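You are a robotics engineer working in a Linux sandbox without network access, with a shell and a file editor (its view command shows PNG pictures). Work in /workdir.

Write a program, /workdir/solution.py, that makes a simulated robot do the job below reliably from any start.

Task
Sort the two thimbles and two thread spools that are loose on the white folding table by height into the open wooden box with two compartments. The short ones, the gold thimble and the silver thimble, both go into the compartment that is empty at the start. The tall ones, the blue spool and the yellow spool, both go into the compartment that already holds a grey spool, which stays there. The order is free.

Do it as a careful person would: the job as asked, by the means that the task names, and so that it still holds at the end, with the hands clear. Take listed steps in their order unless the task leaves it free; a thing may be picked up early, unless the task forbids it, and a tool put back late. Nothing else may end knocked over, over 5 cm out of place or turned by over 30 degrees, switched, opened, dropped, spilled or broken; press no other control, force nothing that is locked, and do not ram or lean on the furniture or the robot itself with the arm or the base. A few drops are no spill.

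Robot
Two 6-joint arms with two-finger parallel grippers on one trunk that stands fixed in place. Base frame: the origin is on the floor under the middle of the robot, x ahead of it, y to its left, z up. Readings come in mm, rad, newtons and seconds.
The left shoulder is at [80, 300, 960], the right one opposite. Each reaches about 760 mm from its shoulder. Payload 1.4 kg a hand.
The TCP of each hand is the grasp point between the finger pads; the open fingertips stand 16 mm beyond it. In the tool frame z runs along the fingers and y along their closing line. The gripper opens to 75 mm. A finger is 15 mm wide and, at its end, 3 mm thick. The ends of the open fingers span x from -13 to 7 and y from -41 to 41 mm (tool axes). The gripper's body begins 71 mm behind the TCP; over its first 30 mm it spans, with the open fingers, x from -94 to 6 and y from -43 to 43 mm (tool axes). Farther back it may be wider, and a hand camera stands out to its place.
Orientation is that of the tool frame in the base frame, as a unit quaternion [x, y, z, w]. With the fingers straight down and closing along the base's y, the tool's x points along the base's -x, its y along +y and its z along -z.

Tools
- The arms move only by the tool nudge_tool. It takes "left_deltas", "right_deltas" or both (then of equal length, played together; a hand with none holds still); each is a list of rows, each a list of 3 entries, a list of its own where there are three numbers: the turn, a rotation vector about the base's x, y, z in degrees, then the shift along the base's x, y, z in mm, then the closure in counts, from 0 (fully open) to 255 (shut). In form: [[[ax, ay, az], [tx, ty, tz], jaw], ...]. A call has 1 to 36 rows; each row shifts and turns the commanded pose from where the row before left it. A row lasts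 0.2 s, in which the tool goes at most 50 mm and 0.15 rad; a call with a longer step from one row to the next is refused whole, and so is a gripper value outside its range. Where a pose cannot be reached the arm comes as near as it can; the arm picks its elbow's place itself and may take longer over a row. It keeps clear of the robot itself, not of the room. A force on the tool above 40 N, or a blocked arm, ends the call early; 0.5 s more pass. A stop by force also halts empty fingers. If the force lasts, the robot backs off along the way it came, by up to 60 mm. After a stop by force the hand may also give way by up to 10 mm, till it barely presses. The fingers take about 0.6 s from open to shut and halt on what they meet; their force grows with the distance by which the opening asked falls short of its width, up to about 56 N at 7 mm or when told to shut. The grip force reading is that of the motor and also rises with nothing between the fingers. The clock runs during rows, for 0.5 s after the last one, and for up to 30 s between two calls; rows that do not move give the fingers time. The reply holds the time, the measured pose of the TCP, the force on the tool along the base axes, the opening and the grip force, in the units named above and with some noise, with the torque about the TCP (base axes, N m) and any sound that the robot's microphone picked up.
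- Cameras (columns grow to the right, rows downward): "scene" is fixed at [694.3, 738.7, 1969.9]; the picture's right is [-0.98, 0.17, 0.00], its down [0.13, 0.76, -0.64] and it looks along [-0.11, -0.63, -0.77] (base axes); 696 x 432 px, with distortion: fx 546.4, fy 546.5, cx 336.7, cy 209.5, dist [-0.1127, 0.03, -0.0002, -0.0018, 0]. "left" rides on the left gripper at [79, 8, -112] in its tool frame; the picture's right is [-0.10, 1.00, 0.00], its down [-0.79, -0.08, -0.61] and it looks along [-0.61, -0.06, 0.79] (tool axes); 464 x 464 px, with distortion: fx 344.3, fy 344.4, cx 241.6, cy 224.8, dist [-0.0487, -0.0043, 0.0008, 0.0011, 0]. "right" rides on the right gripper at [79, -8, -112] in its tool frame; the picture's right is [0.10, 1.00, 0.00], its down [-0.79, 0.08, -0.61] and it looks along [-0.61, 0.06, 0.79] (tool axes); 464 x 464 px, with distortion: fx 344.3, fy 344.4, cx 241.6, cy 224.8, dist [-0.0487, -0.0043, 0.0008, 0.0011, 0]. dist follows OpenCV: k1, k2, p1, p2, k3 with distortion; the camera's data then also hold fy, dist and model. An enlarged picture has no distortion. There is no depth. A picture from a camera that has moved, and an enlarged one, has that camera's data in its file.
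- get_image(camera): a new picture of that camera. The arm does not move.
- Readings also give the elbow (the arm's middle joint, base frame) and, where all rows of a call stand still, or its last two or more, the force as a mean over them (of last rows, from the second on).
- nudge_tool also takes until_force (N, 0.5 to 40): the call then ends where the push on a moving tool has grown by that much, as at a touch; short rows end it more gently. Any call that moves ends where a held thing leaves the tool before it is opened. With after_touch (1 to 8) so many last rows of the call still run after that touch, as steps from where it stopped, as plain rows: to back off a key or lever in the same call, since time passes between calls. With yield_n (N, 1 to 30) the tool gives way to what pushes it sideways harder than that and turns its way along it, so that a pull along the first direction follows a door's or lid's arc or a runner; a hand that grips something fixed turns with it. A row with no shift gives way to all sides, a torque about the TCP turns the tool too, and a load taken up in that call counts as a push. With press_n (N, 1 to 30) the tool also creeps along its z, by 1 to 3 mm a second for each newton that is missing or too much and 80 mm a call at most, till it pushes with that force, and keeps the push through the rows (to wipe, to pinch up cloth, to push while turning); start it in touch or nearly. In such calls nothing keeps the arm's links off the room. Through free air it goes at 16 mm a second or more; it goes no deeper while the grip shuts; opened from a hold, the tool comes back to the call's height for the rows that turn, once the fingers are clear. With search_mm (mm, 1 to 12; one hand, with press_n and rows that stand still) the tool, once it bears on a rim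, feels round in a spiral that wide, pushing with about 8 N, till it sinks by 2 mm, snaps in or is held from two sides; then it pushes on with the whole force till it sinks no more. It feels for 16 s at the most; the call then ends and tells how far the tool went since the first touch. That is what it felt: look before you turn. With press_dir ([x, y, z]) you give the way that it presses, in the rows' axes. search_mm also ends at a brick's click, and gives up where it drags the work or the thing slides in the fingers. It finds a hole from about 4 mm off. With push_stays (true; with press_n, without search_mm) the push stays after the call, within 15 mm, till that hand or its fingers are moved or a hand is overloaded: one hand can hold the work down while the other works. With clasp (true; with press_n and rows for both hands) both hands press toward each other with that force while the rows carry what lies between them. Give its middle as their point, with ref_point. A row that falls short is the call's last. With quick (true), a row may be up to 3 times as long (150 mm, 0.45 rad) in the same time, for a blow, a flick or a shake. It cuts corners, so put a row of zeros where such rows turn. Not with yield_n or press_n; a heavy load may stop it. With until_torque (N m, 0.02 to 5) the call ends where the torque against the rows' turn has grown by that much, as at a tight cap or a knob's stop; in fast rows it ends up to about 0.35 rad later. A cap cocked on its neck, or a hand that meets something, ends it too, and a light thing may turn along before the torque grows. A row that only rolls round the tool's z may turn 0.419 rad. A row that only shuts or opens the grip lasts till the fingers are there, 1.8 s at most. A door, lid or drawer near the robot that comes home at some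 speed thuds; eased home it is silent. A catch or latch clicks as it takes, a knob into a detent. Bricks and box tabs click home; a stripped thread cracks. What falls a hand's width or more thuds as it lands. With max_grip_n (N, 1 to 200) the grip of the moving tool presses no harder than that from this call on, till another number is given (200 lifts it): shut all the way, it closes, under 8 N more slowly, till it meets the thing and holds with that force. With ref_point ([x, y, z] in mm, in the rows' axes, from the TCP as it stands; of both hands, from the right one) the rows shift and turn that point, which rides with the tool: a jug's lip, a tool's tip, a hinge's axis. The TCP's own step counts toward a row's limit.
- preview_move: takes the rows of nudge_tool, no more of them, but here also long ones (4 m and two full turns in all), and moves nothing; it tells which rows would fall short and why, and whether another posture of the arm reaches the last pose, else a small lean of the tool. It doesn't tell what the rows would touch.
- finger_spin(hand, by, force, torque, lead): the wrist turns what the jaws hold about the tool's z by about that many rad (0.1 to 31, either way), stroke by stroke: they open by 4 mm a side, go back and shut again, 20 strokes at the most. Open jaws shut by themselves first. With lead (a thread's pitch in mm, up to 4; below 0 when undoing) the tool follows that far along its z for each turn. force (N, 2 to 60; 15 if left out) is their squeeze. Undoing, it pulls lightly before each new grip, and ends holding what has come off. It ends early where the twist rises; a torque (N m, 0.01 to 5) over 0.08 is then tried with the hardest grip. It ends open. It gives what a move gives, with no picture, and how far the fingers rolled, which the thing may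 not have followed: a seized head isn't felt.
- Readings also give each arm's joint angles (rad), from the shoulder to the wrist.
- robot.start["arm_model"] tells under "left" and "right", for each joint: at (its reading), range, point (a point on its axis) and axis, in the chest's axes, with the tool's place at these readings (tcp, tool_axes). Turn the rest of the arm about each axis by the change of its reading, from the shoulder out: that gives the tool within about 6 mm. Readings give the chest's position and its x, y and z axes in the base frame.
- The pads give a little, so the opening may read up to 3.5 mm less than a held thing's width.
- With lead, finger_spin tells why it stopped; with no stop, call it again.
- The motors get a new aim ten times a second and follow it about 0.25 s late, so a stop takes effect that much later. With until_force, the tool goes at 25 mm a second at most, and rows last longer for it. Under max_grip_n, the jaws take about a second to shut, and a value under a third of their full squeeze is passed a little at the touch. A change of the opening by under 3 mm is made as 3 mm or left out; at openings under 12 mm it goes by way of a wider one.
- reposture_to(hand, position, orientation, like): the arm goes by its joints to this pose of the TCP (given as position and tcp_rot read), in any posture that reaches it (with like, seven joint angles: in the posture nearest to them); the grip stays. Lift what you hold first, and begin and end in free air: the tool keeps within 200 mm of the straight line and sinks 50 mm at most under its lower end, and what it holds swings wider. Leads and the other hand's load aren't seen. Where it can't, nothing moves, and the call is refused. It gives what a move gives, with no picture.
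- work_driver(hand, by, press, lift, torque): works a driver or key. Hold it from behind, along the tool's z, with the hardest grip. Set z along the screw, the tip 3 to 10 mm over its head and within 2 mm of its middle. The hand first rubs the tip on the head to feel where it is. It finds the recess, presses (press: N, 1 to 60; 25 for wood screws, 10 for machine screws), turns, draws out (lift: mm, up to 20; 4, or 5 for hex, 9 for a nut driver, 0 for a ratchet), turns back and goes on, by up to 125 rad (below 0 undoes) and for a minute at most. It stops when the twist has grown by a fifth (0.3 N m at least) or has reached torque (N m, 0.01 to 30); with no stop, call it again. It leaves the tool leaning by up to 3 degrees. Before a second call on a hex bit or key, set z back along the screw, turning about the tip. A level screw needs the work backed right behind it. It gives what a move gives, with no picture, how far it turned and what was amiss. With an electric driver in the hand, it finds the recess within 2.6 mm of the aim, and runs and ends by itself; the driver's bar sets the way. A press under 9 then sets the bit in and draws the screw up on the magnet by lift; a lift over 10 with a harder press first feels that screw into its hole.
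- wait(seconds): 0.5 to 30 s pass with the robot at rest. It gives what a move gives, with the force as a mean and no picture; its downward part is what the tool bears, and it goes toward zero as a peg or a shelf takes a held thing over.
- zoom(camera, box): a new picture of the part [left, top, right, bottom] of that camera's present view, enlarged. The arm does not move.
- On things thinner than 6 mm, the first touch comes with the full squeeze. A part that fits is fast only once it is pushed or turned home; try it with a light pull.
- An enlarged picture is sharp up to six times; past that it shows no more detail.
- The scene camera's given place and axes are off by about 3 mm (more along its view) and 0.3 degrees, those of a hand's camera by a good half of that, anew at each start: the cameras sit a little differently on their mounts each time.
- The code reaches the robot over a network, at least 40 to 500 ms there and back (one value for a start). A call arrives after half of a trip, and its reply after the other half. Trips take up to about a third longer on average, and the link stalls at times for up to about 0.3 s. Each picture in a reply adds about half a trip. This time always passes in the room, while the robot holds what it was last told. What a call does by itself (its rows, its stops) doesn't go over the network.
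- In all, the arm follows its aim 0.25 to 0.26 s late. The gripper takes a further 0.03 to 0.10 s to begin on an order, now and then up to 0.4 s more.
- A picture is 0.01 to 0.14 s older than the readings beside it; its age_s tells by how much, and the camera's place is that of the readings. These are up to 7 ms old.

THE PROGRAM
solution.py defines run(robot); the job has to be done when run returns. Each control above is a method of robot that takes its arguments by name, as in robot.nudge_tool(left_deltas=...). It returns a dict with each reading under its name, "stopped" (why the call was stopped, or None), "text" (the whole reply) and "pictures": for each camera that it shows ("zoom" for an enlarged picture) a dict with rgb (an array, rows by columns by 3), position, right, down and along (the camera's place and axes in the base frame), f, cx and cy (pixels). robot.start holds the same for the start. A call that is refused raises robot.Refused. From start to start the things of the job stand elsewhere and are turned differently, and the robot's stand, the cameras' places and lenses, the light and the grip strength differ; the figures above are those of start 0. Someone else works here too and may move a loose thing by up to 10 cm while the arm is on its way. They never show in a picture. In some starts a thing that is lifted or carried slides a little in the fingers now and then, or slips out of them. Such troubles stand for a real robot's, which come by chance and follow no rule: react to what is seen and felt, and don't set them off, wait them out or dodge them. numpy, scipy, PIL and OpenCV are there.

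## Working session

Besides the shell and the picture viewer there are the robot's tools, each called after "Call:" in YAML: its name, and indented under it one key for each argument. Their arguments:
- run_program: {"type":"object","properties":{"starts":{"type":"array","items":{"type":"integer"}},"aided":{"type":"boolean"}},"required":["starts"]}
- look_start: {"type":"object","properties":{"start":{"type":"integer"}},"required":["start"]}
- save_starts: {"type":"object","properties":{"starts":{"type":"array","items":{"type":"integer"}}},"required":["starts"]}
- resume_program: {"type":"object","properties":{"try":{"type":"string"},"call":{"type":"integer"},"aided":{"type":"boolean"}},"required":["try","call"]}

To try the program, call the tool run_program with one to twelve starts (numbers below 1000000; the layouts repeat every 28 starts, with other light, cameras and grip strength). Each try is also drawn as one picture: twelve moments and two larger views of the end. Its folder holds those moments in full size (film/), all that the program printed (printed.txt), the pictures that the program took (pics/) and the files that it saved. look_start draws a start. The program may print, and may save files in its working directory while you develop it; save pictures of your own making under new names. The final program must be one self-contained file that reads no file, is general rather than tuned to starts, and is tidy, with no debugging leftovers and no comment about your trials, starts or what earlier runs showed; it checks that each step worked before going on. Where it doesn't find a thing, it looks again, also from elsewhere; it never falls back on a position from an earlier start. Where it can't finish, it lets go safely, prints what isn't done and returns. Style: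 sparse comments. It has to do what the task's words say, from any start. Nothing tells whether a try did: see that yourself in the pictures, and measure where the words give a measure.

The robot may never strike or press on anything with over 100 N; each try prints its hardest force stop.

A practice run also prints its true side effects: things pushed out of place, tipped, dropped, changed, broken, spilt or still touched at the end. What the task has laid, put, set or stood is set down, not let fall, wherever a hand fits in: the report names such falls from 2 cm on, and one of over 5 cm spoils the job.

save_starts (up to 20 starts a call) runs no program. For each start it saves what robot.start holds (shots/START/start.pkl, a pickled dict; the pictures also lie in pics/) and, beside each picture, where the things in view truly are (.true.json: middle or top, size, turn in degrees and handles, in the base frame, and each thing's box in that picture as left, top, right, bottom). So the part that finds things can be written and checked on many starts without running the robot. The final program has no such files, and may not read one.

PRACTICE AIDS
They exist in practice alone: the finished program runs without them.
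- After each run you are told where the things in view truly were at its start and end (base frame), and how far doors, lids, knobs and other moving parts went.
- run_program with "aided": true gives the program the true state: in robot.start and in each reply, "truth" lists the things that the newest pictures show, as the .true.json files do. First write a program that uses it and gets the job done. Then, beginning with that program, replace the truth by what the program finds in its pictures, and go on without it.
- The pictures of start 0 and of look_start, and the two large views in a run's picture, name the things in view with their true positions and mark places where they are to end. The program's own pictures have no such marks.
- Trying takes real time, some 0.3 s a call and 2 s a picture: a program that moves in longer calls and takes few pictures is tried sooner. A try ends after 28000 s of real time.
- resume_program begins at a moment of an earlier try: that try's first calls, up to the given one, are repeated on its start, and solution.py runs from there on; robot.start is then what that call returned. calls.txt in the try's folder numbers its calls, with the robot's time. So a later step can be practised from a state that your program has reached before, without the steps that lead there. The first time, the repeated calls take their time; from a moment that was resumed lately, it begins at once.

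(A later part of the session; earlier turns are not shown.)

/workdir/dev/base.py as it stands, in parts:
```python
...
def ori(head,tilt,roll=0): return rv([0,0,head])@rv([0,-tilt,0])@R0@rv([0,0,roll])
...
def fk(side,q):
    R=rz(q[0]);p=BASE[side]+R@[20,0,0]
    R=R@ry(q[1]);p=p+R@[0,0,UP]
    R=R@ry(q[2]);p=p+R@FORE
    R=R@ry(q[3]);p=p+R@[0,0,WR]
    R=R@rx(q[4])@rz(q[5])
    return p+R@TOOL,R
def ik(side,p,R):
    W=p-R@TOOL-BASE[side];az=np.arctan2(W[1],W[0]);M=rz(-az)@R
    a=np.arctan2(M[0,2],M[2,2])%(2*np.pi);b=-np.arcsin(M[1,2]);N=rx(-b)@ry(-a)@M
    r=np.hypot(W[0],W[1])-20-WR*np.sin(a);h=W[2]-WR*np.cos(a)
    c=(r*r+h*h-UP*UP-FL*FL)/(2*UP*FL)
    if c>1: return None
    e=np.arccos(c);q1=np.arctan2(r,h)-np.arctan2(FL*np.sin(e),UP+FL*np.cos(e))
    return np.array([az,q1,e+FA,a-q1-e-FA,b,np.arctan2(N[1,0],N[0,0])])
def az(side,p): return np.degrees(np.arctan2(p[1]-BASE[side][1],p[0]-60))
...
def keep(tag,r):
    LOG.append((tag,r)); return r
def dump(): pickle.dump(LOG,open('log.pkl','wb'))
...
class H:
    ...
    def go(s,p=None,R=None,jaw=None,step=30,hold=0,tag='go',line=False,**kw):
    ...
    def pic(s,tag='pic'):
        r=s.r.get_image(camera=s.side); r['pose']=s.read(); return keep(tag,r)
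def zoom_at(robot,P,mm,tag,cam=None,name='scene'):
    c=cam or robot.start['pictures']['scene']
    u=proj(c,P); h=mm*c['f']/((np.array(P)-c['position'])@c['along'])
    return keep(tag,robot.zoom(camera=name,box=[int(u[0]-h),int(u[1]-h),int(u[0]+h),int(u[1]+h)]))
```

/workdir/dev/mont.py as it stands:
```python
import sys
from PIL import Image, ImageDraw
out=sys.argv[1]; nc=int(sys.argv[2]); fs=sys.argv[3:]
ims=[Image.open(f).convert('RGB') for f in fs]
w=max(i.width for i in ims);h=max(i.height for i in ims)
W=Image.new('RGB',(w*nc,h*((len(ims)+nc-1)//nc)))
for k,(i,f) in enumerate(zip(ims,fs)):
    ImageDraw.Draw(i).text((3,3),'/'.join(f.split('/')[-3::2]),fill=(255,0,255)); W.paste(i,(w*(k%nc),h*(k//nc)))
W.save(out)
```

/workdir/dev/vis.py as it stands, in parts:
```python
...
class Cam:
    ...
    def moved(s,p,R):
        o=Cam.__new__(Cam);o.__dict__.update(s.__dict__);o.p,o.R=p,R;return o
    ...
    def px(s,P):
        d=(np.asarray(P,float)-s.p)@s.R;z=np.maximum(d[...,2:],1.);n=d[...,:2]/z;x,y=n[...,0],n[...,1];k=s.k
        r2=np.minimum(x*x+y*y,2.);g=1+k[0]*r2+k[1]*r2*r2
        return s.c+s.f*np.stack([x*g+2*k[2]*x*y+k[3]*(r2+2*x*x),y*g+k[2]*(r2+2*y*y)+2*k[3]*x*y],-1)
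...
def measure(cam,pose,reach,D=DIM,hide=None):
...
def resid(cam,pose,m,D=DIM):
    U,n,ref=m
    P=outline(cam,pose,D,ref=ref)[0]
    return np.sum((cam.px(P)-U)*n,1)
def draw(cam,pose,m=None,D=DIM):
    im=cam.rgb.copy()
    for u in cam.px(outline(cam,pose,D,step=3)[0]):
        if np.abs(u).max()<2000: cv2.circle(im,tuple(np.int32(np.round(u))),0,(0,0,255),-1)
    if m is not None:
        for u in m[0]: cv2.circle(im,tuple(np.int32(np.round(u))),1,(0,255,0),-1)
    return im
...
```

View /workdir/m0.png

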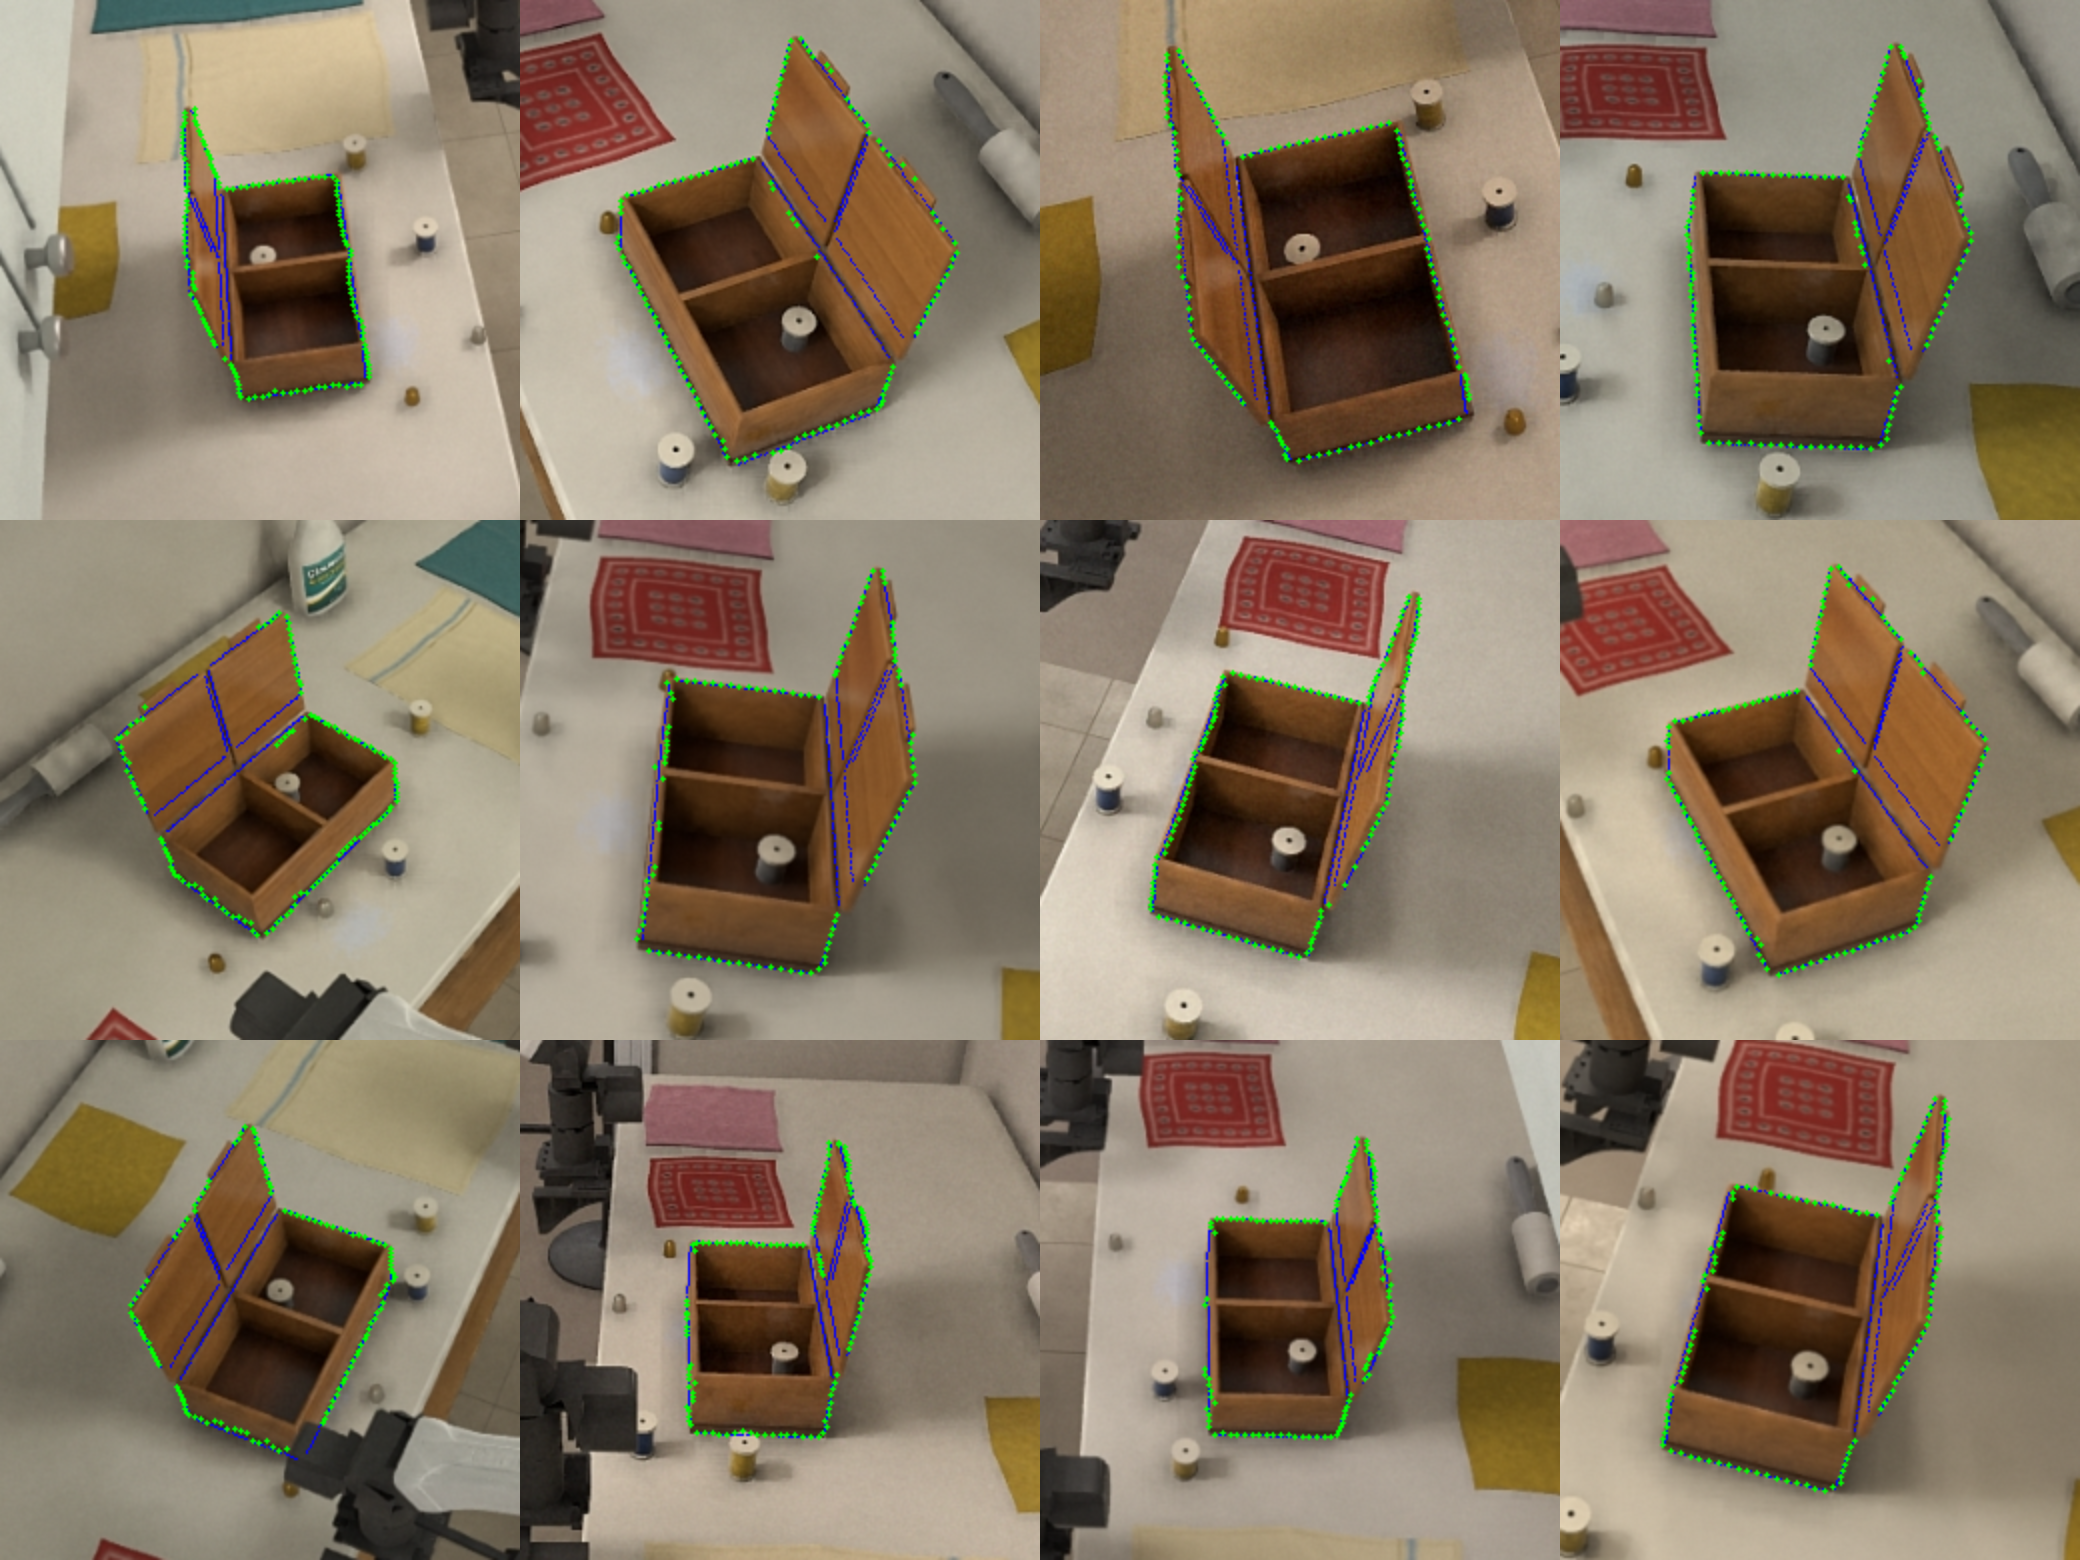

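```bash
cd /workdir/dev; cat >> vis.py <<'E'
def hand_mask(cam,p,R,width,grow=4):
    m=np.zeros(cam.rgb.shape[:2],np.uint8);w=width/2
    hulls=[[(x,y,z) for x in(-94,7) for y in(-62,62) for z in(-85,-57)]]
    for s in(-1,1):
        hulls.append([(x,s*(w+y),z) for x,y,z in[(7,0,16),(7,3,16),(-8,0,16),(-8,3,16),(7,0,-57),(7,21,-57),(7,21,-45),(-60,-1,-40),(-94,-2,-57),(-94,20,-57),(-50,-1,-30)]])
    for h in hulls:
        cv2.fillConvexPoly(m,cv2.convexHull(np.int32(cam.px(p+np.array(h)@R.T))),1)
    return cv2.dilate(m,np.ones((2*grow+1,2*grow+1),np.uint8))
E
cat > t6.py <<'E'
from vis import *
L=pickle.load(open('../runs/004_start3/log.pkl','rb'))
pose=np.array([767,50,0.]);ims=[];seen=set()
for t,r in L:
    if t!='pic':continue
    side=list(r['pictures'])[0];cam=Cam(r['pictures'][side]);p,R=r['pose']
    if tuple(p) in seen: continue
    seen.add(tuple(p))
    hide=hand_mask(cam,p,R,75)
    q=ik(side,p,R)
    def true(x):
        pp,RR=fk(side,q+np.radians(x));M=RR@R.T
        return cam.moved(pp+M@(cam.p-p),M@cam.R)
    x=np.array([0,0,0,3,0,0.]);x0=x.copy()
    for reach in(40,25,12,6,3):
        m=measure(true(x),pose,reach,hide=hide)
        rr=least_squares(lambda x:np.r_[resid(true(x),pose,m)/(reach/6),(x-x0)/[1,1,1,2,2,2]],x,loss='cauchy');x=rr.x
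    print(side,p,np.degrees(q),x,len(m[0]),np.median(abs(resid(true(x),pose,m))).round(2),fk(side,q+np.radians(x))[0]-p)
    im=draw(true(x),pose,m)
    cv2.drawContours(im,cv2.findContours(hide,cv2.RETR_LIST,cv2.CHAIN_APPROX_NONE)[0],-1,(255,0,255),1)
    for o in([638,264,862],[609,82,862],[575,-30,884],[746,-136,884],[800,9,890]):
        cv2.drawMarker(im,tuple(np.int32(true(x).px(np.array(o,float)))),(255,0,0),cv2.MARKER_CROSS,8)
    ims.append(im)
while len(ims)%4: ims.append(ims[0]*0)
cv2.imwrite('../m0.png',np.vstack([np.hstack(ims[i:i+4]) for i in range(0,len(ims),4)])[...,::-1])
E
python3 t6.py
```

```text
left [ 541.5   54.7 1068.5] [ -31.68   10.91  112.1   -14.11  -29.29 -104.17] [ 1.51  3.   -1.72  2.62  2.76  2.8 ] 69 0.13 [  8.62   1.59 -26.58]
left [700.3 107.9 976.3] [-16.75  60.37  30.14  33.86  -0.26  -0.24] [ 0.46  1.12 -0.15  4.18  1.12  1.68] 45 0.24 [-11.17   6.88 -23.52]
left [586.3  94.1 896.1] [-21.36  65.39  23.97  65.85   0.05   0.1 ] [ 0.05  0.64  0.42  4.43 -0.23 -0.1 ] 19 0.03 [-18.78   8.52 -11.97]
left [599.1 260.6 892.5] [-4.25 52.66 48.94 54.15 -0.18  0.13] [-0.2   0.27  0.26  4.   -0.08  0.02] 8 0.04 [-18.18  -0.25  -7.19]
right [ 448.9 -200.3 1000.8] [14.29 19.71 76.56 63.37 -0.27 -0.15] [-0.01  0.35 -0.59  0.09  0.21 -2.72] 26 0.23 [ 2.69 -2.15  0.63]
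right [549.9 -46.7 915.8] [27.31 57.25 35.24 62.4  -0.04  0.19] [ 0.01 -1.02 -0.47  1.93  1.3  -2.49] 22 0.06 [-2.55 -7.64  9.95]
right [ 638.3 -159.   971.6] [13.8  56.48 28.63 56.13  0.37  0.04] [-0.9  -0.64  6.64 -8.35 -2.3  -4.57] 42 0.24 [ 15.39  -2.82 -17.99]
right [ 699.2 -147.5  927.6] [13.38 59.8  39.1  30.54 -0.11  0.1 ] [ 0.25 -0.1  -0.17  0.47  0.27 -3.02] 23 0.09 [-0.88 -0.42  1.07]
```

View /workdir/m0.png

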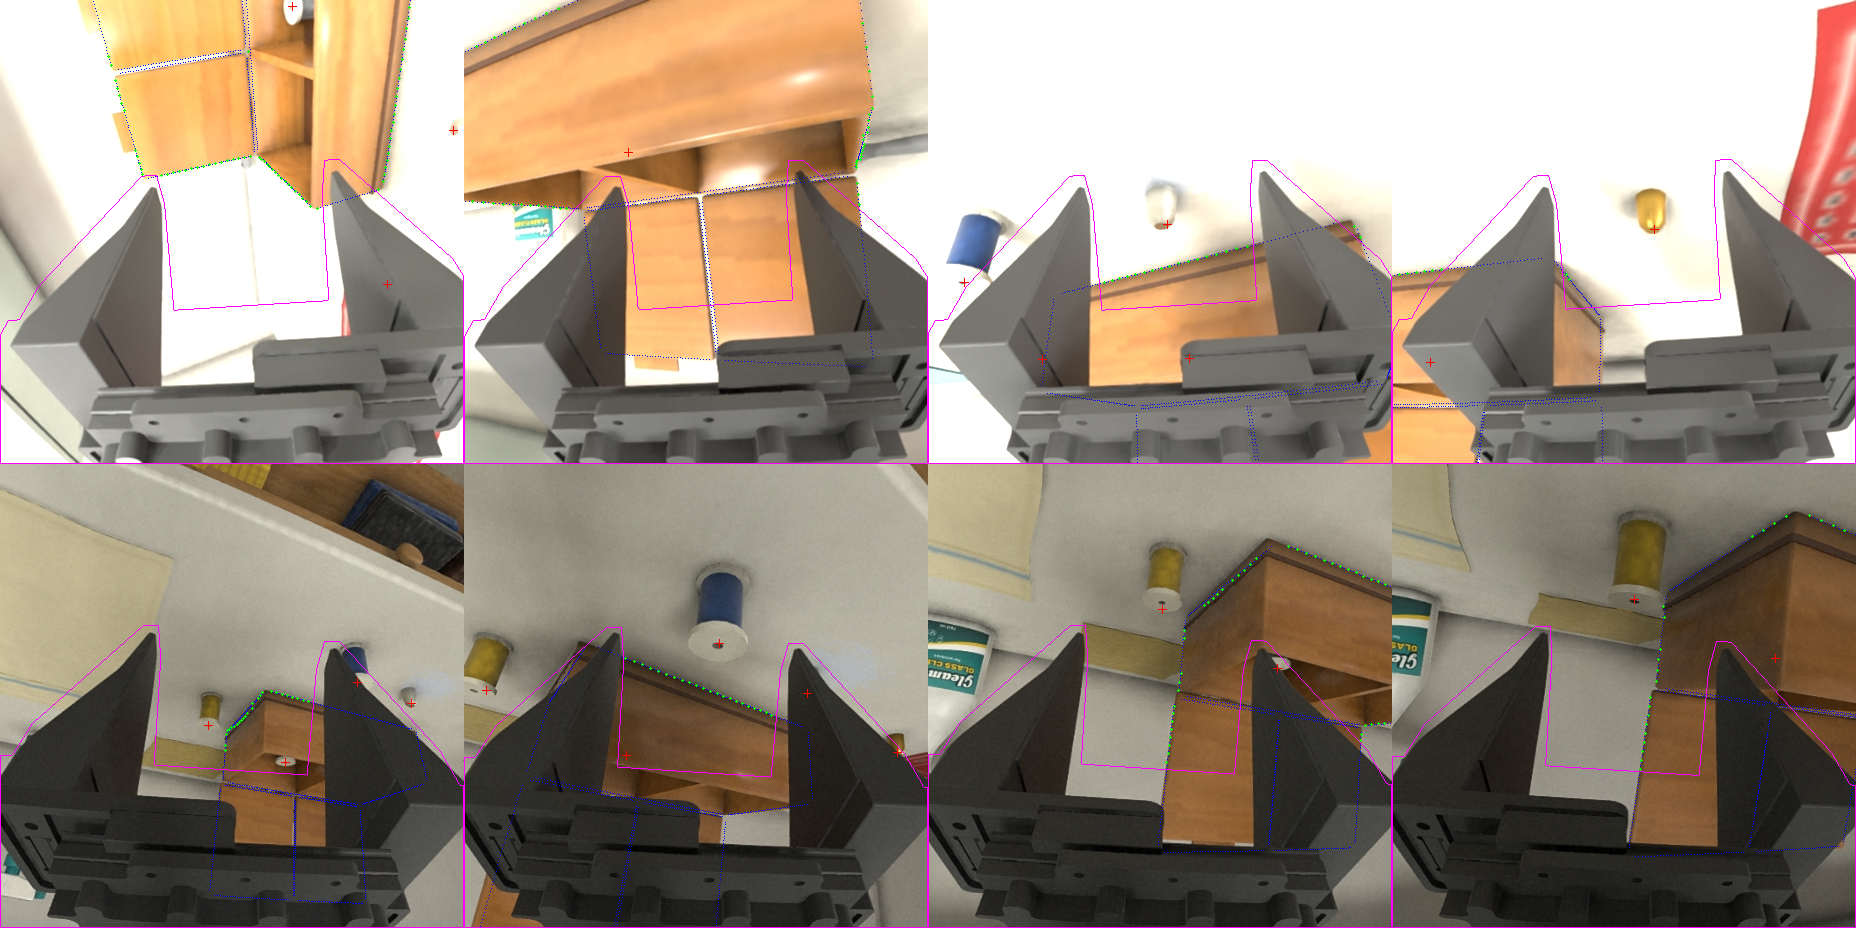

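```bash
cd /workdir; cat dev/base.py > solution.py; cat >> solution.py <<'E'
def run(robot):
    keep('start',robot.start)
    L=H(robot,'left');Rr=H(robot,'right')
    a=az('right',[575,-30])
    Rr.go([450,-200,1000],ori(20,20))
    Rr.go([560,-38,930],ori(a,32))
    Rr.go([575,-30,876],ori(a,32),step=8,hold=1);Rr.pic()
    Rr.go(jaw=255,hold=5,max_grip_n=20);Rr.pic()
    Rr.go([560,-38,990],ori(a,40),step=15)
    a=az('right',[725,-45])
    Rr.go([722,-45,985],ori(a,66),step=15,hold=1);Rr.pic()
    zoom_at(robot,[740,-20,930],120,'z')
    Rr.go(jaw=100,hold=5)
    zoom_at(robot,[740,-20,930],120,'z')
    Rr.go([450,-300,1000],ori(0,20))
    L.go([420,300,1050],ori(0,30))
    L.go([740,172,1000],ori(-3,63),hold=1);L.pic()
    L.go([748,172,945],ori(-3,63),step=8,hold=1);L.pic()
    zoom_at(robot,[720,170,930],120,'z')
    L.go(jaw=255,hold=5,max_grip_n=200);L.pic()
    for i in range(4):
        L.go(L.p+[-8,0,0],step=4,line=True,hold=1)
    zoom_at(robot,[720,170,930],120,'z')
    L.go(jaw=0,hold=5)
    L.go(L.p+[-10,0,70],step=8,line=True)
    keep('s',robot.get_image(camera='scene'))
    dump()
E
```

```text
(no output)
```

Call:
run_program:
  starts: [3]
  aided: true

```text
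start 3: the program ran to its end; ended at 41 s after 29 calls; force stops 0; side effects: none; picture: runs/005_start3/film.png
truly, at the start (base frame, mm): thimble middle [638.0, 264.0, 851.0], turned 79.0 degrees; thread spool middle [575.0, -30.0, 862.0], turned 68.0 degrees; thimble middle [609.0, 82.0, 851.0], turned -91.0 degrees; thread spool middle [746.0, -136.0, 862.0], turned -147.0 degrees; bandanna middle [635.0, 442.0, 841.0], its own corners [[743.0, 347.0, 841.0], [732.0, 544.0, 841.0], [534.0, 533.0, 841.0], [545.0, 336.0, 841.0]], 100% lying open; pillow slip middle [717.0, -370.0, 841.0], its own corners [[901.0, -509.0, 841.0], [903.0, -246.0, 841.0], [541.0, -237.0, 841.0], [538.0, -500.0, 843.0]], 100% lying open; folding table clothespin drawer middle [685.0, 500.0, 734.0], slid to 0.0 (shut 0.0, open 320.0); folding table odd sock drawer middle [685.0, -500.0, 734.0], slid to 0.0 (shut 0.0, open 320.0); folding table mending drawer middle [685.0, 0.0, 734.0], slid to 0.0 (shut 0.0, open 320.0); mending box middle [767.0, 50.0, 882.0], turned -90.0 degrees
truly, at the end (base frame, mm): thimble middle [638.0, 264.0, 851.0], turned 79.0 degrees; thread spool middle [653.0, 29.0, 862.0], turned 64.0 degrees; thimble middle [609.0, 82.0, 851.0], turned -91.0 degrees; thread spool middle [746.0, -136.0, 862.0], turned -147.0 degrees; mending box left lid middle [831.0, 122.0, 1002.0], turned to 94.0 degrees (shut 0.0, open 94.0); mending box middle [745.0, 58.0, 882.0], turned -92.0 degrees; thread spool middle [779.0, 15.0, 868.0], turned -94.0 degrees; mending box right lid middle [827.0, -10.0, 1002.0], turned to 94.0 degrees (shut 0.0, open 94.0); bandanna middle [635.0, 442.0, 841.0], its own corners [[743.0, 347.0, 841.0], [732.0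, 544.0, 841.0], [534.0, 533.0, 841.0], [545.0, 336.0, 841.0]], 100% lying open; folding table mending drawer middle [685.0, 0.0, 734.0], slid to 0.0 (shut 0.0, open 320.0); pillow slip middle [717.0, -370.0, 841.0], its own corners [[901.0, -509.0, 841.0], [903.0, -246.0, 841.0], [541.0, -237.0, 841.0], [538.0, -500.0, 843.0]], 100% lying open; lint roller middle [1058.0, 200.0, 866.0], turned -90.0 degrees; folding table odd sock drawer middle [685.0, -500.0, 734.0], slid to 0.0 (shut 0.0, open 320.0); dust cloth middle [1015.0, -98.0, 841.0], its own corners [[1104.0, -191.0, 841.0], [1109.0, -14.0, 841.0], [932.0, -7.0, 844.0], [926.0, -184.0, 841.0]], 100% lying open
truly, parts that move: folding table clothespin drawer slides from 0 (shut) to 320 (open) mm: 0 at the start, 0 to 0 on the way, 0 at the end; folding table odd sock drawer slides from 0 (shut) to 320 (open) mm: 0 at the start, 0 to 0 on the way, 0 at the end; folding table mending drawer slides from 0 (shut) to 320 (open) mm: 0 at the start, 0 to 0 on the way, 0 at the end; mending box right lid turns from 0 (shut) to 94 (open) degrees: 94 at the start, 94 to 94 on the way, 94 at the end; mending box left lid turns from 0 (shut) to 94 (open) degrees: 94 at the start, 94 to 94 on the way, 94 at the end
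go right cmd [ 450. -200. 1000.] err [ 0.4 -2.  -5.2] dq [-0.25  0.68  0.12  0.02  0.24  0.54] F [1.2, -0.1, -1.5] w 75.0 0.1 t 1.8 None []
go right cmd [560. -38. 930.] err [-1.  -2.3  4.7] dq [-0.22 -0.65  0.12  0.47 -0.29 -0.39] F [3.9, 1.1, 1.5] w 75.0 0.0 t 3.7 None []
go right cmd [575. -30. 876.] err [ 1.1 -0.5  7.8] dq [-0.15 -0.4  -0.87  0.83 -0.29 -0.36] F [0.1, 0.9, 2.3] w 75.0 0.0 t 6.1 None []
go right cmd [575. -30. 876.] err [ 1.2 -1.1  3.1] dq [-0.14 -0.41  0.2  -0.2  -0.01 -0.19] F [-4.9, -2.9, -0.4] w 0.0 7.6 t 11.3 None []
go right cmd [560. -38. 990.] err [ 2.5 -0.7 -8.4] dq [-0.14  0.96  0.02 -0.4   0.06 -0.27] F [0.2, 0.0, -0.6] w 0.0 8.8 t 13.5 None []
go right cmd [722. -45. 985.] err [-1.7  2.1  3.6] dq [ 0.27 -0.62  0.53 -0.08  0.26  0.04] F [0.3, 0.8, 1.2] w 0.0 8.4 t 16.5 None []
go right cmd [722. -45. 985.] err [-1.6  1.8  3.8] dq [ 0.27 -0.51  0.26  0.1   0.35 -0.02] F [-1.0, -0.2, 0.4] w 45.8 0.3 t 18.8 None []
go right cmd [ 450. -300. 1000.] err [ 2.5  0.1 -2.2] dq [ 0.08  0.5  -0.14 -0.39  0.1  -0.17] F [7.4, 0.8, 3.6] w 45.8 0.0 t 22.0 None []
go left cmd [ 420.  300. 1050.] err [-1.9  0.2 -4.9] dq [0.04 0.47 0.27 0.44 0.02 0.03] F [-3.5, 0.5, -4.9] w 75.0 0.0 t 23.8 None []
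go left cmd [ 740.  172. 1000.] err [-0.7  1.8  5.8] dq [ 0.17 -0.77  0.42 -0.02  0.19  0.18] F [1.5, 0.0, 1.6] w 75.0 0.1 t 26.9 None []
go left cmd [748. 172. 945.] err [-0.2  0.9 -7. ] dq [ 0.1   0.71 -0.36  0.39  0.12  0.03] F [15.4, -3.3, 0.0] w 75.0 0.1 t 29.3 None []
go left cmd [748. 172. 945.] err [-0.3  0.1 -9.2] dq [ 0.01  0.67  0.25 -0.15 -0.54 -2.08] F [6.1, -1.3, 0.5] w 6.9 51.3 t 31.6 None []
go left cmd [740. 172. 945.] err [  1.9   0.7 -10. ] dq [ 0.04  1.16 -0.18 -0.61 -0.76 -2.13] F [11.3, -3.0, -0.3] w 6.9 50.8 t 32.8 None []
go left cmd [732. 172. 945.] err [  2.7   2.3 -10.8] dq [ 0.2   1.2   0.08 -1.08 -0.69 -2.13] F [10.2, -1.7, 0.4] w 6.9 51.1 t 34.0 None []
go left cmd [724. 172. 945.] err [  3.2   3.8 -11.7] dq [ 0.33  1.32  0.09 -1.21 -0.74 -2.11] F [6.7, -1.8, 0.1] w 6.9 50.9 t 35.1 None []
go left cmd [716. 172. 945.] err [  4.    5.2 -11.7] dq [ 0.45  1.5  -0.19 -1.09 -0.79 -2.09] F [11.1, -1.8, 0.4] w 6.9 50.6 t 36.3 None []
go left cmd [716. 172. 945.] err [ 3.   2.2 -9.4] dq [ 0.27  1.23 -0.22 -0.85  0.03 -0.35] F [6.7, -0.5, -1.3] w 74.5 0.1 t 38.5 None []
go left cmd [ 706.  172. 1015.] err [  1.5   2.  -13.9] dq [ 0.26  1.08  0.41 -0.4   0.19 -0.17] F [1.3, -0.3, -2.2] w 74.5 0.1 t 40.9 None []
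```

```bash
cd /workdir; P=runs/005_start3/pics; python3 dev/mont.py m0.png 4 $(ls $P/*.png | grep -v 000_)
```

```text
(no output)
```

View /workdir/m0.png

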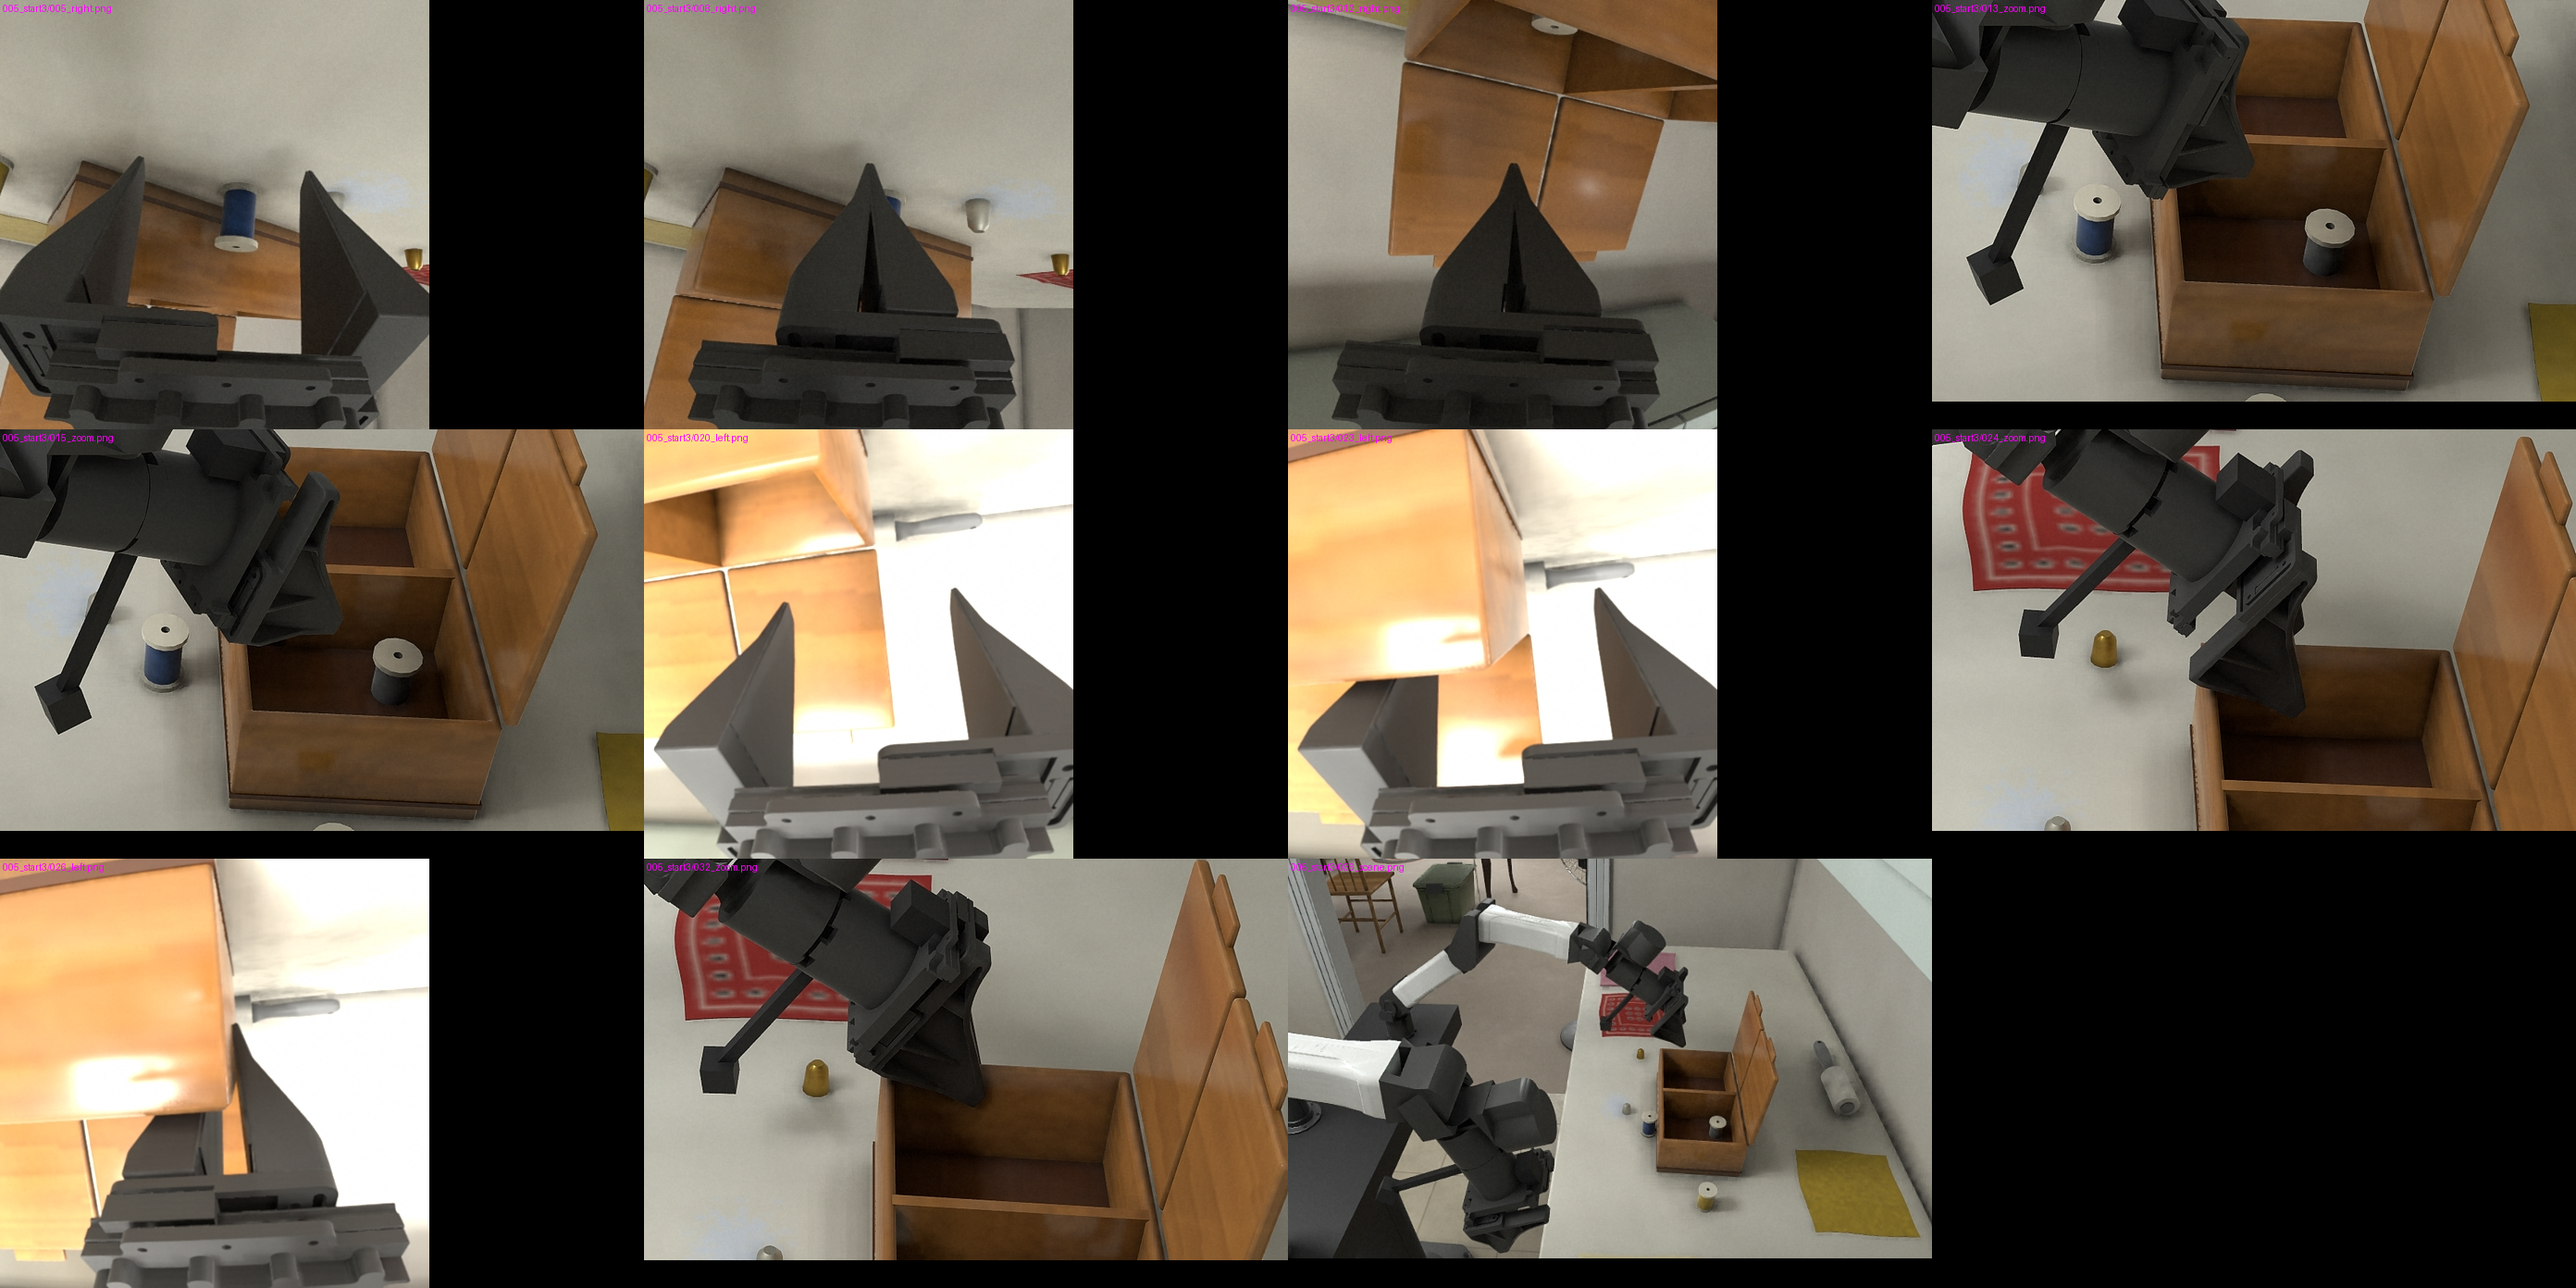

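```bash
cd /workdir; cat dev/base.py > solution.py; cat >> solution.py <<'E'
def run(robot):
    keep('start',robot.start)
    L=H(robot,'left');Rr=H(robot,'right')
    def where(P):
        T=robot.get_image(camera='scene')['truth']
        return min((np.array(x['centre']) for x in T if x['name']=='thread spool'),key=lambda c:np.linalg.norm(c[:2]-P[:2]))
    P=np.array([746,-136,0.])
    a=az('right',P)
    Rr.go([450,-200,1000],ori(20,20))
    Rr.go([720,-142,930],ori(a,60))
    P=where(P);print(P);a=az('right',P)
    Rr.go([P[0],P[1],876],ori(a,59),step=8,hold=1);Rr.pic()
    Rr.go(jaw=255,hold=5,max_grip_n=20);Rr.pic()
    zoom_at(robot,P,100,'z')
    Rr.go([720,-142,1000],ori(a,62),step=15)
    a=az('right',[725,-45])
    Rr.go([722,-45,985],ori(a,66),step=15,hold=1);Rr.pic()
    zoom_at(robot,[740,-20,930],120,'z')
    Rr.go(jaw=100,hold=5)
    zoom_at(robot,[740,-20,930],120,'z')
    Rr.go([450,-300,1000],ori(0,20))
    # does the hand camera collide? lower a level hand over free table
    L.go([420,300,1050],ori(0,30))
    L.go([760,330,1000],ori(0,85),hold=1)
    for z in range(960,880,-10):
        L.go([760,330,z],step=5,hold=1,line=True)
    zoom_at(robot,[660,330,880],120,'z')
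    L.go([760,330,1000],hold=1)
    keep('s',robot.get_image(camera='scene'))
    dump()
E
```

```text
(no output)
```

Call:
run_program:
  starts: [3]
  aided: true

```text
start 3: the program ran to its end; ended at 38 s after 28 calls; force stops 0; side effects: none; picture: runs/006_start3/film.png
truly, at the start (base frame, mm): thimble middle [638.0, 264.0, 851.0], turned 79.0 degrees; thread spool middle [575.0, -30.0, 862.0], turned 68.0 degrees; thimble middle [609.0, 82.0, 851.0], turned -91.0 degrees; thread spool middle [746.0, -136.0, 862.0], turned -147.0 degrees; bandanna middle [635.0, 442.0, 841.0], its own corners [[743.0, 347.0, 841.0], [732.0, 544.0, 841.0], [534.0, 533.0, 841.0], [545.0, 336.0, 841.0]], 100% lying open; pillow slip middle [717.0, -370.0, 841.0], its own corners [[901.0, -509.0, 841.0], [903.0, -246.0, 841.0], [541.0, -237.0, 841.0], [538.0, -500.0, 843.0]], 100% lying open; folding table clothespin drawer middle [685.0, 500.0, 734.0], slid to 0.0 (shut 0.0, open 320.0); folding table odd sock drawer middle [685.0, -500.0, 734.0], slid to 0.0 (shut 0.0, open 320.0); folding table mending drawer middle [685.0, 0.0, 734.0], slid to 0.0 (shut 0.0, open 320.0); mending box middle [767.0, 50.0, 882.0], turned -90.0 degrees
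truly, at the end (base frame, mm): thimble middle [638.0, 264.0, 851.0], turned 79.0 degrees; thread spool middle [575.0, -30.0, 862.0], turned 68.0 degrees; thimble middle [609.0, 82.0, 851.0], turned -91.0 degrees; thread spool middle [750.0, 9.0, 861.0], turned -46.0 degrees; bandanna middle [635.0, 442.0, 841.0], its own corners [[743.0, 347.0, 841.0], [732.0, 544.0, 841.0], [534.0, 533.0, 841.0], [545.0, 336.0, 841.0]], 100% lying open; mending box left lid middle [852.0, 116.0, 1002.0], turned to 94.0 degrees (shut 0.0, open 94.0); mending box middle [767.0, 50.0, 882.0], turned -90.0 degrees; folding table clothespin drawer middle [685.0, 500.0, 734.0], slid to 0.0 (shut 0.0, open 320.0); pillow slip middle [717.0, -370.0, 841.0], its own corners [[901.0, -509.0, 841.0], [903.0, -246.0, 841.0], [541.0, -237.0, 841.0], [538.0, -500.0, 843.0]], 100% lying open; thread spool middle [800.0, 9.0, 868.0], turned -93.0 degrees; lint roller middle [1058.0, 200.0, 866.0], turned -90.0 degrees; mending box right lid middle [852.0, -16.0, 1002.0], turned to 94.0 degrees (shut 0.0, open 94.0); washcloth middle [636.0, 682.0, 843.0], its own corners [[747.0, 568.0, 843.0], [752.0, 786.0, 843.0], [533.0, 792.0, 843.0], [527.0, 574.0, 844.0]], 100% lying open; folding table odd sock drawer middle [685.0, -500.0, 734.0], slid to 0.0 (shut 0.0, open 320.0); folding table mending drawer middle [685.0, 0.0, 734.0], slid to 0.0 (shut 0.0, open 320.0)
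truly, parts that move: folding table clothespin drawer slides from 0 (shut) to 320 (open) mm: 0 at the start, 0 to 0 on the way, 0 at the end; folding table odd sock drawer slides from 0 (shut) to 320 (open) mm: 0 at the start, 0 to 0 on the way, 0 at the end; folding table mending drawer slides from 0 (shut) to 320 (open) mm: 0 at the start, 0 to 0 on the way, 0 at the end; mending box right lid turns from 0 (shut) to 94 (open) degrees: 94 at the start, 94 to 94 on the way, 94 at the end; mending box left lid turns from 0 (shut) to 94 (open) degrees: 94 at the start, 94 to 94 on the way, 94 at the end; spray bottle trigger turns from 0 (shut) to 20 (open) degrees: -0 at the start, -0 to -0 on the way, -0 at the end
-142.  930.] err [-3.5  2.7  3.5] dq [ 0.25 -1.    1.02  0.05 -0.25 -0.34] F [-13.6, -3.1, -1.1] w 75.0 0.0 t 4.3 None []
[ 687. -148.  862.]
go right cmd [ 687. -148.  876.] err [ -1.8   1.8 -11.5] dq [ 0.16  1.08  0.06 -0.22 -0.19 -0.17] F [6.3, 2.7, -0.5] w 75.0 0.0 t 6.8 None []
go right cmd [ 687. -148.  876.] err [ -2.1   0.8 -10.6] dq [ 0.15  0.88  0.21 -0.16  0.11 -0.08] F [3.3, 0.7, 0.0] w 27.4 17.4 t 11.0 None []
go right cmd [ 720. -142. 1000.] err [-1.   2.1  4. ] dq [ 0.23 -0.5   0.3  -0.17  0.16 -0.07] F [4.5, 1.6, 1.8] w 27.4 18.5 t 13.6 None []
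go right cmd [722. -45. 985.] err [-0.7 -1.5  0.5] dq [-0.11 -0.42  0.53  0.11 -0.05  0.05] F [2.9, 1.4, 1.1] w 27.4 18.1 t 15.7 None []
go right cmd [722. -45. 985.] err [-0.9 -1.3  0.4] dq [-0.08 -0.57  0.86 -0.07 -0.03  0.06] F [-4.6, -2.1, -1.1] w 45.3 0.3 t 17.8 None []
go right cmd [ 450. -300. 1000.] err [ 3.1  0.8 -1.7] dq [ 0.23  0.4  -0.09 -0.59  0.27 -0.05] F [6.4, 1.1, 1.9] w 45.3 0.1 t 21.1 None []
go left cmd [ 420.  300. 1050.] err [-1.9  0.2 -5.5] dq [-0.03  0.44  0.44  0.3  -0.1   0.12] F [-0.9, -0.3, -1.6] w 75.0 0.2 t 22.8 None []
go left cmd [ 760.  330. 1000.] err [-2.5 -1.6  2.6] dq [-0.21 -0.83  0.33  1.09 -0.3   0.25] F [-6.9, -0.7, 0.4] w 75.0 0.1 t 26.0 None []
go left cmd [760. 330. 960.] err [ 0.9 -1.6 10.7] dq [-0.25 -0.75 -0.8   1.17 -0.42  0.28] F [0.9, -0.2, 1.2] w 75.0 0.1 t 28.3 None []
go left cmd [760. 330. 950.] err [ 0.7 -1.7 10.5] dq [-0.23 -0.83 -0.6   1.05 -0.32  0.2 ] F [0.6, -0.4, 0.9] w 75.0 0.1 t 29.5 None []
go left cmd [760. 330. 940.] err [ 0.7 -1.4 11.8] dq [-0.23 -1.02 -0.58  1.21 -0.4   0.28] F [0.2, -0.6, 1.5] w 75.0 0.2 t 30.6 None []
go left cmd [760. 330. 930.] err [ 1.3 -1.4 15. ] dq [-0.23 -1.21 -0.67  1.18 -0.4   0.26] F [0.9, -0.7, 2.3] w 75.0 0.1 t 31.8 None []
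go left cmd [760. 330. 920.] err [ 2.6 -1.5 26.6] dq [-0.23 -2.01 -0.93  1.18 -0.31  0.29] F [-4.2, -0.9, 4.9] w 75.0 0.0 t 32.9 None []
go left cmd [760. 330. 910.] err [ 3.8 -1.3 38.3] dq [-0.2  -2.85 -1.05  1.01 -0.28  0.24] F [-5.4, -0.3, 7.8] w 75.0 0.0 t 34.1 None []
go left cmd [760. 330. 900.] err [ 5.  -1.3 50.1] dq [-0.24 -3.73 -1.11  0.81 -0.39  0.26] F [-8.2, -0.3, 9.7] w 75.0 0.0 t 35.2 None []
go left cmd [760. 330. 890.] err [ 6.8 -1.  62.6] dq [-0.19 -4.52 -1.36  0.55 -0.26  0.27] F [-8.8, -0.2, 12.1] w 75.0 0.1 t 36.4 None []
go left cmd [ 760.  330. 1000.] err [ -0.2  -2.  -15. ] dq [-0.24  1.    0.42 -0.1  -0.32 -0.04] F [-0.5, -1.9, -2.3] w 75.0 0.0 t 38.0 None []
```

```bash
cd /workdir; P=runs/006_start3/pics; python3 dev/mont.py m0.png 3 $(ls $P/*.png | grep -v 000_); grep -a -o "sound[^\\]*" runs/006_start3/log.pkl | head; cd dev; python3 -c "
import pickle
for t,r in pickle.load(open('../runs/006_start3/log.pkl','rb')):
    if t=='go': print([k for k in r if not k.startswith(('left_','right_','chest'))])
"
```

```text
['stopped', 'text', 't', "right joints allow a turn about the tool's z of", 'truth', 'pictures', 'cmd']
['stopped', 'text', 't', "right joints allow a turn about the tool's z of", 'truth', 'pictures', 'cmd']
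['stopped', 'text', 't', "right joints allow a turn about the tool's z of", 'truth', 'pictures', 'cmd']
['stopped', 'text', 't', "right joints allow a turn about the tool's z of", 'truth', 'pictures', 'cmd']
['stopped', 'text', 't', "right joints allow a turn about the tool's z of", 'truth', 'pictures', 'cmd']
['stopped', 'text', 't', "right joints allow a turn about the tool's z of", 'truth', 'pictures', 'cmd']
['stopped', 'text', 't', "right joints allow a turn about the tool's z of", 'heard', 'truth', 'pictures', 'cmd']
['stopped', 'text', 't', "right joints allow a turn about the tool's z of", 'truth', 'pictures', 'cmd']
['stopped', 'text', 't', "left joints allow a turn about the tool's z of", 'truth', 'pictures', 'cmd']
['stopped', 'text', 't', "left joints allow a turn about the tool's z of", 'truth', 'pictures', 'cmd']
['stopped', 'text', 't', "left joints allow a turn about the tool's z of", 'truth', 'pictures', 'cmd']
['stopped', 'text', 't', "left joints allow a turn about the tool's z of", 'truth', 'pictures', 'cmd']
['stopped', 'text', 't', "left joints allow a turn about the tool's z of", 'truth', 'pictures', 'cmd']
['stopped', 'text', 't', "left joints allow a turn about the tool's z of", 'truth', 'pictures', 'cmd']
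['stopped', 'text', 't', "left joints allow a turn about the tool's z of", 'truth', 'pictures', 'cmd']
['stopped', 'text', 't', "left joints allow a turn about the tool's z of", 'truth', 'pictures', 'cmd']
['stopped', 'text', 't', "left joints allow a turn about the tool's z of", 'truth', 'pictures', 'cmd']
['stopped', 'text', 't', "left joints allow a turn about the tool's z of", 'truth', 'pictures', 'cmd']
['stopped', 'text', 't', "left joints allow a turn about the tool's z of", 'truth', 'pictures', 'cmd']
```

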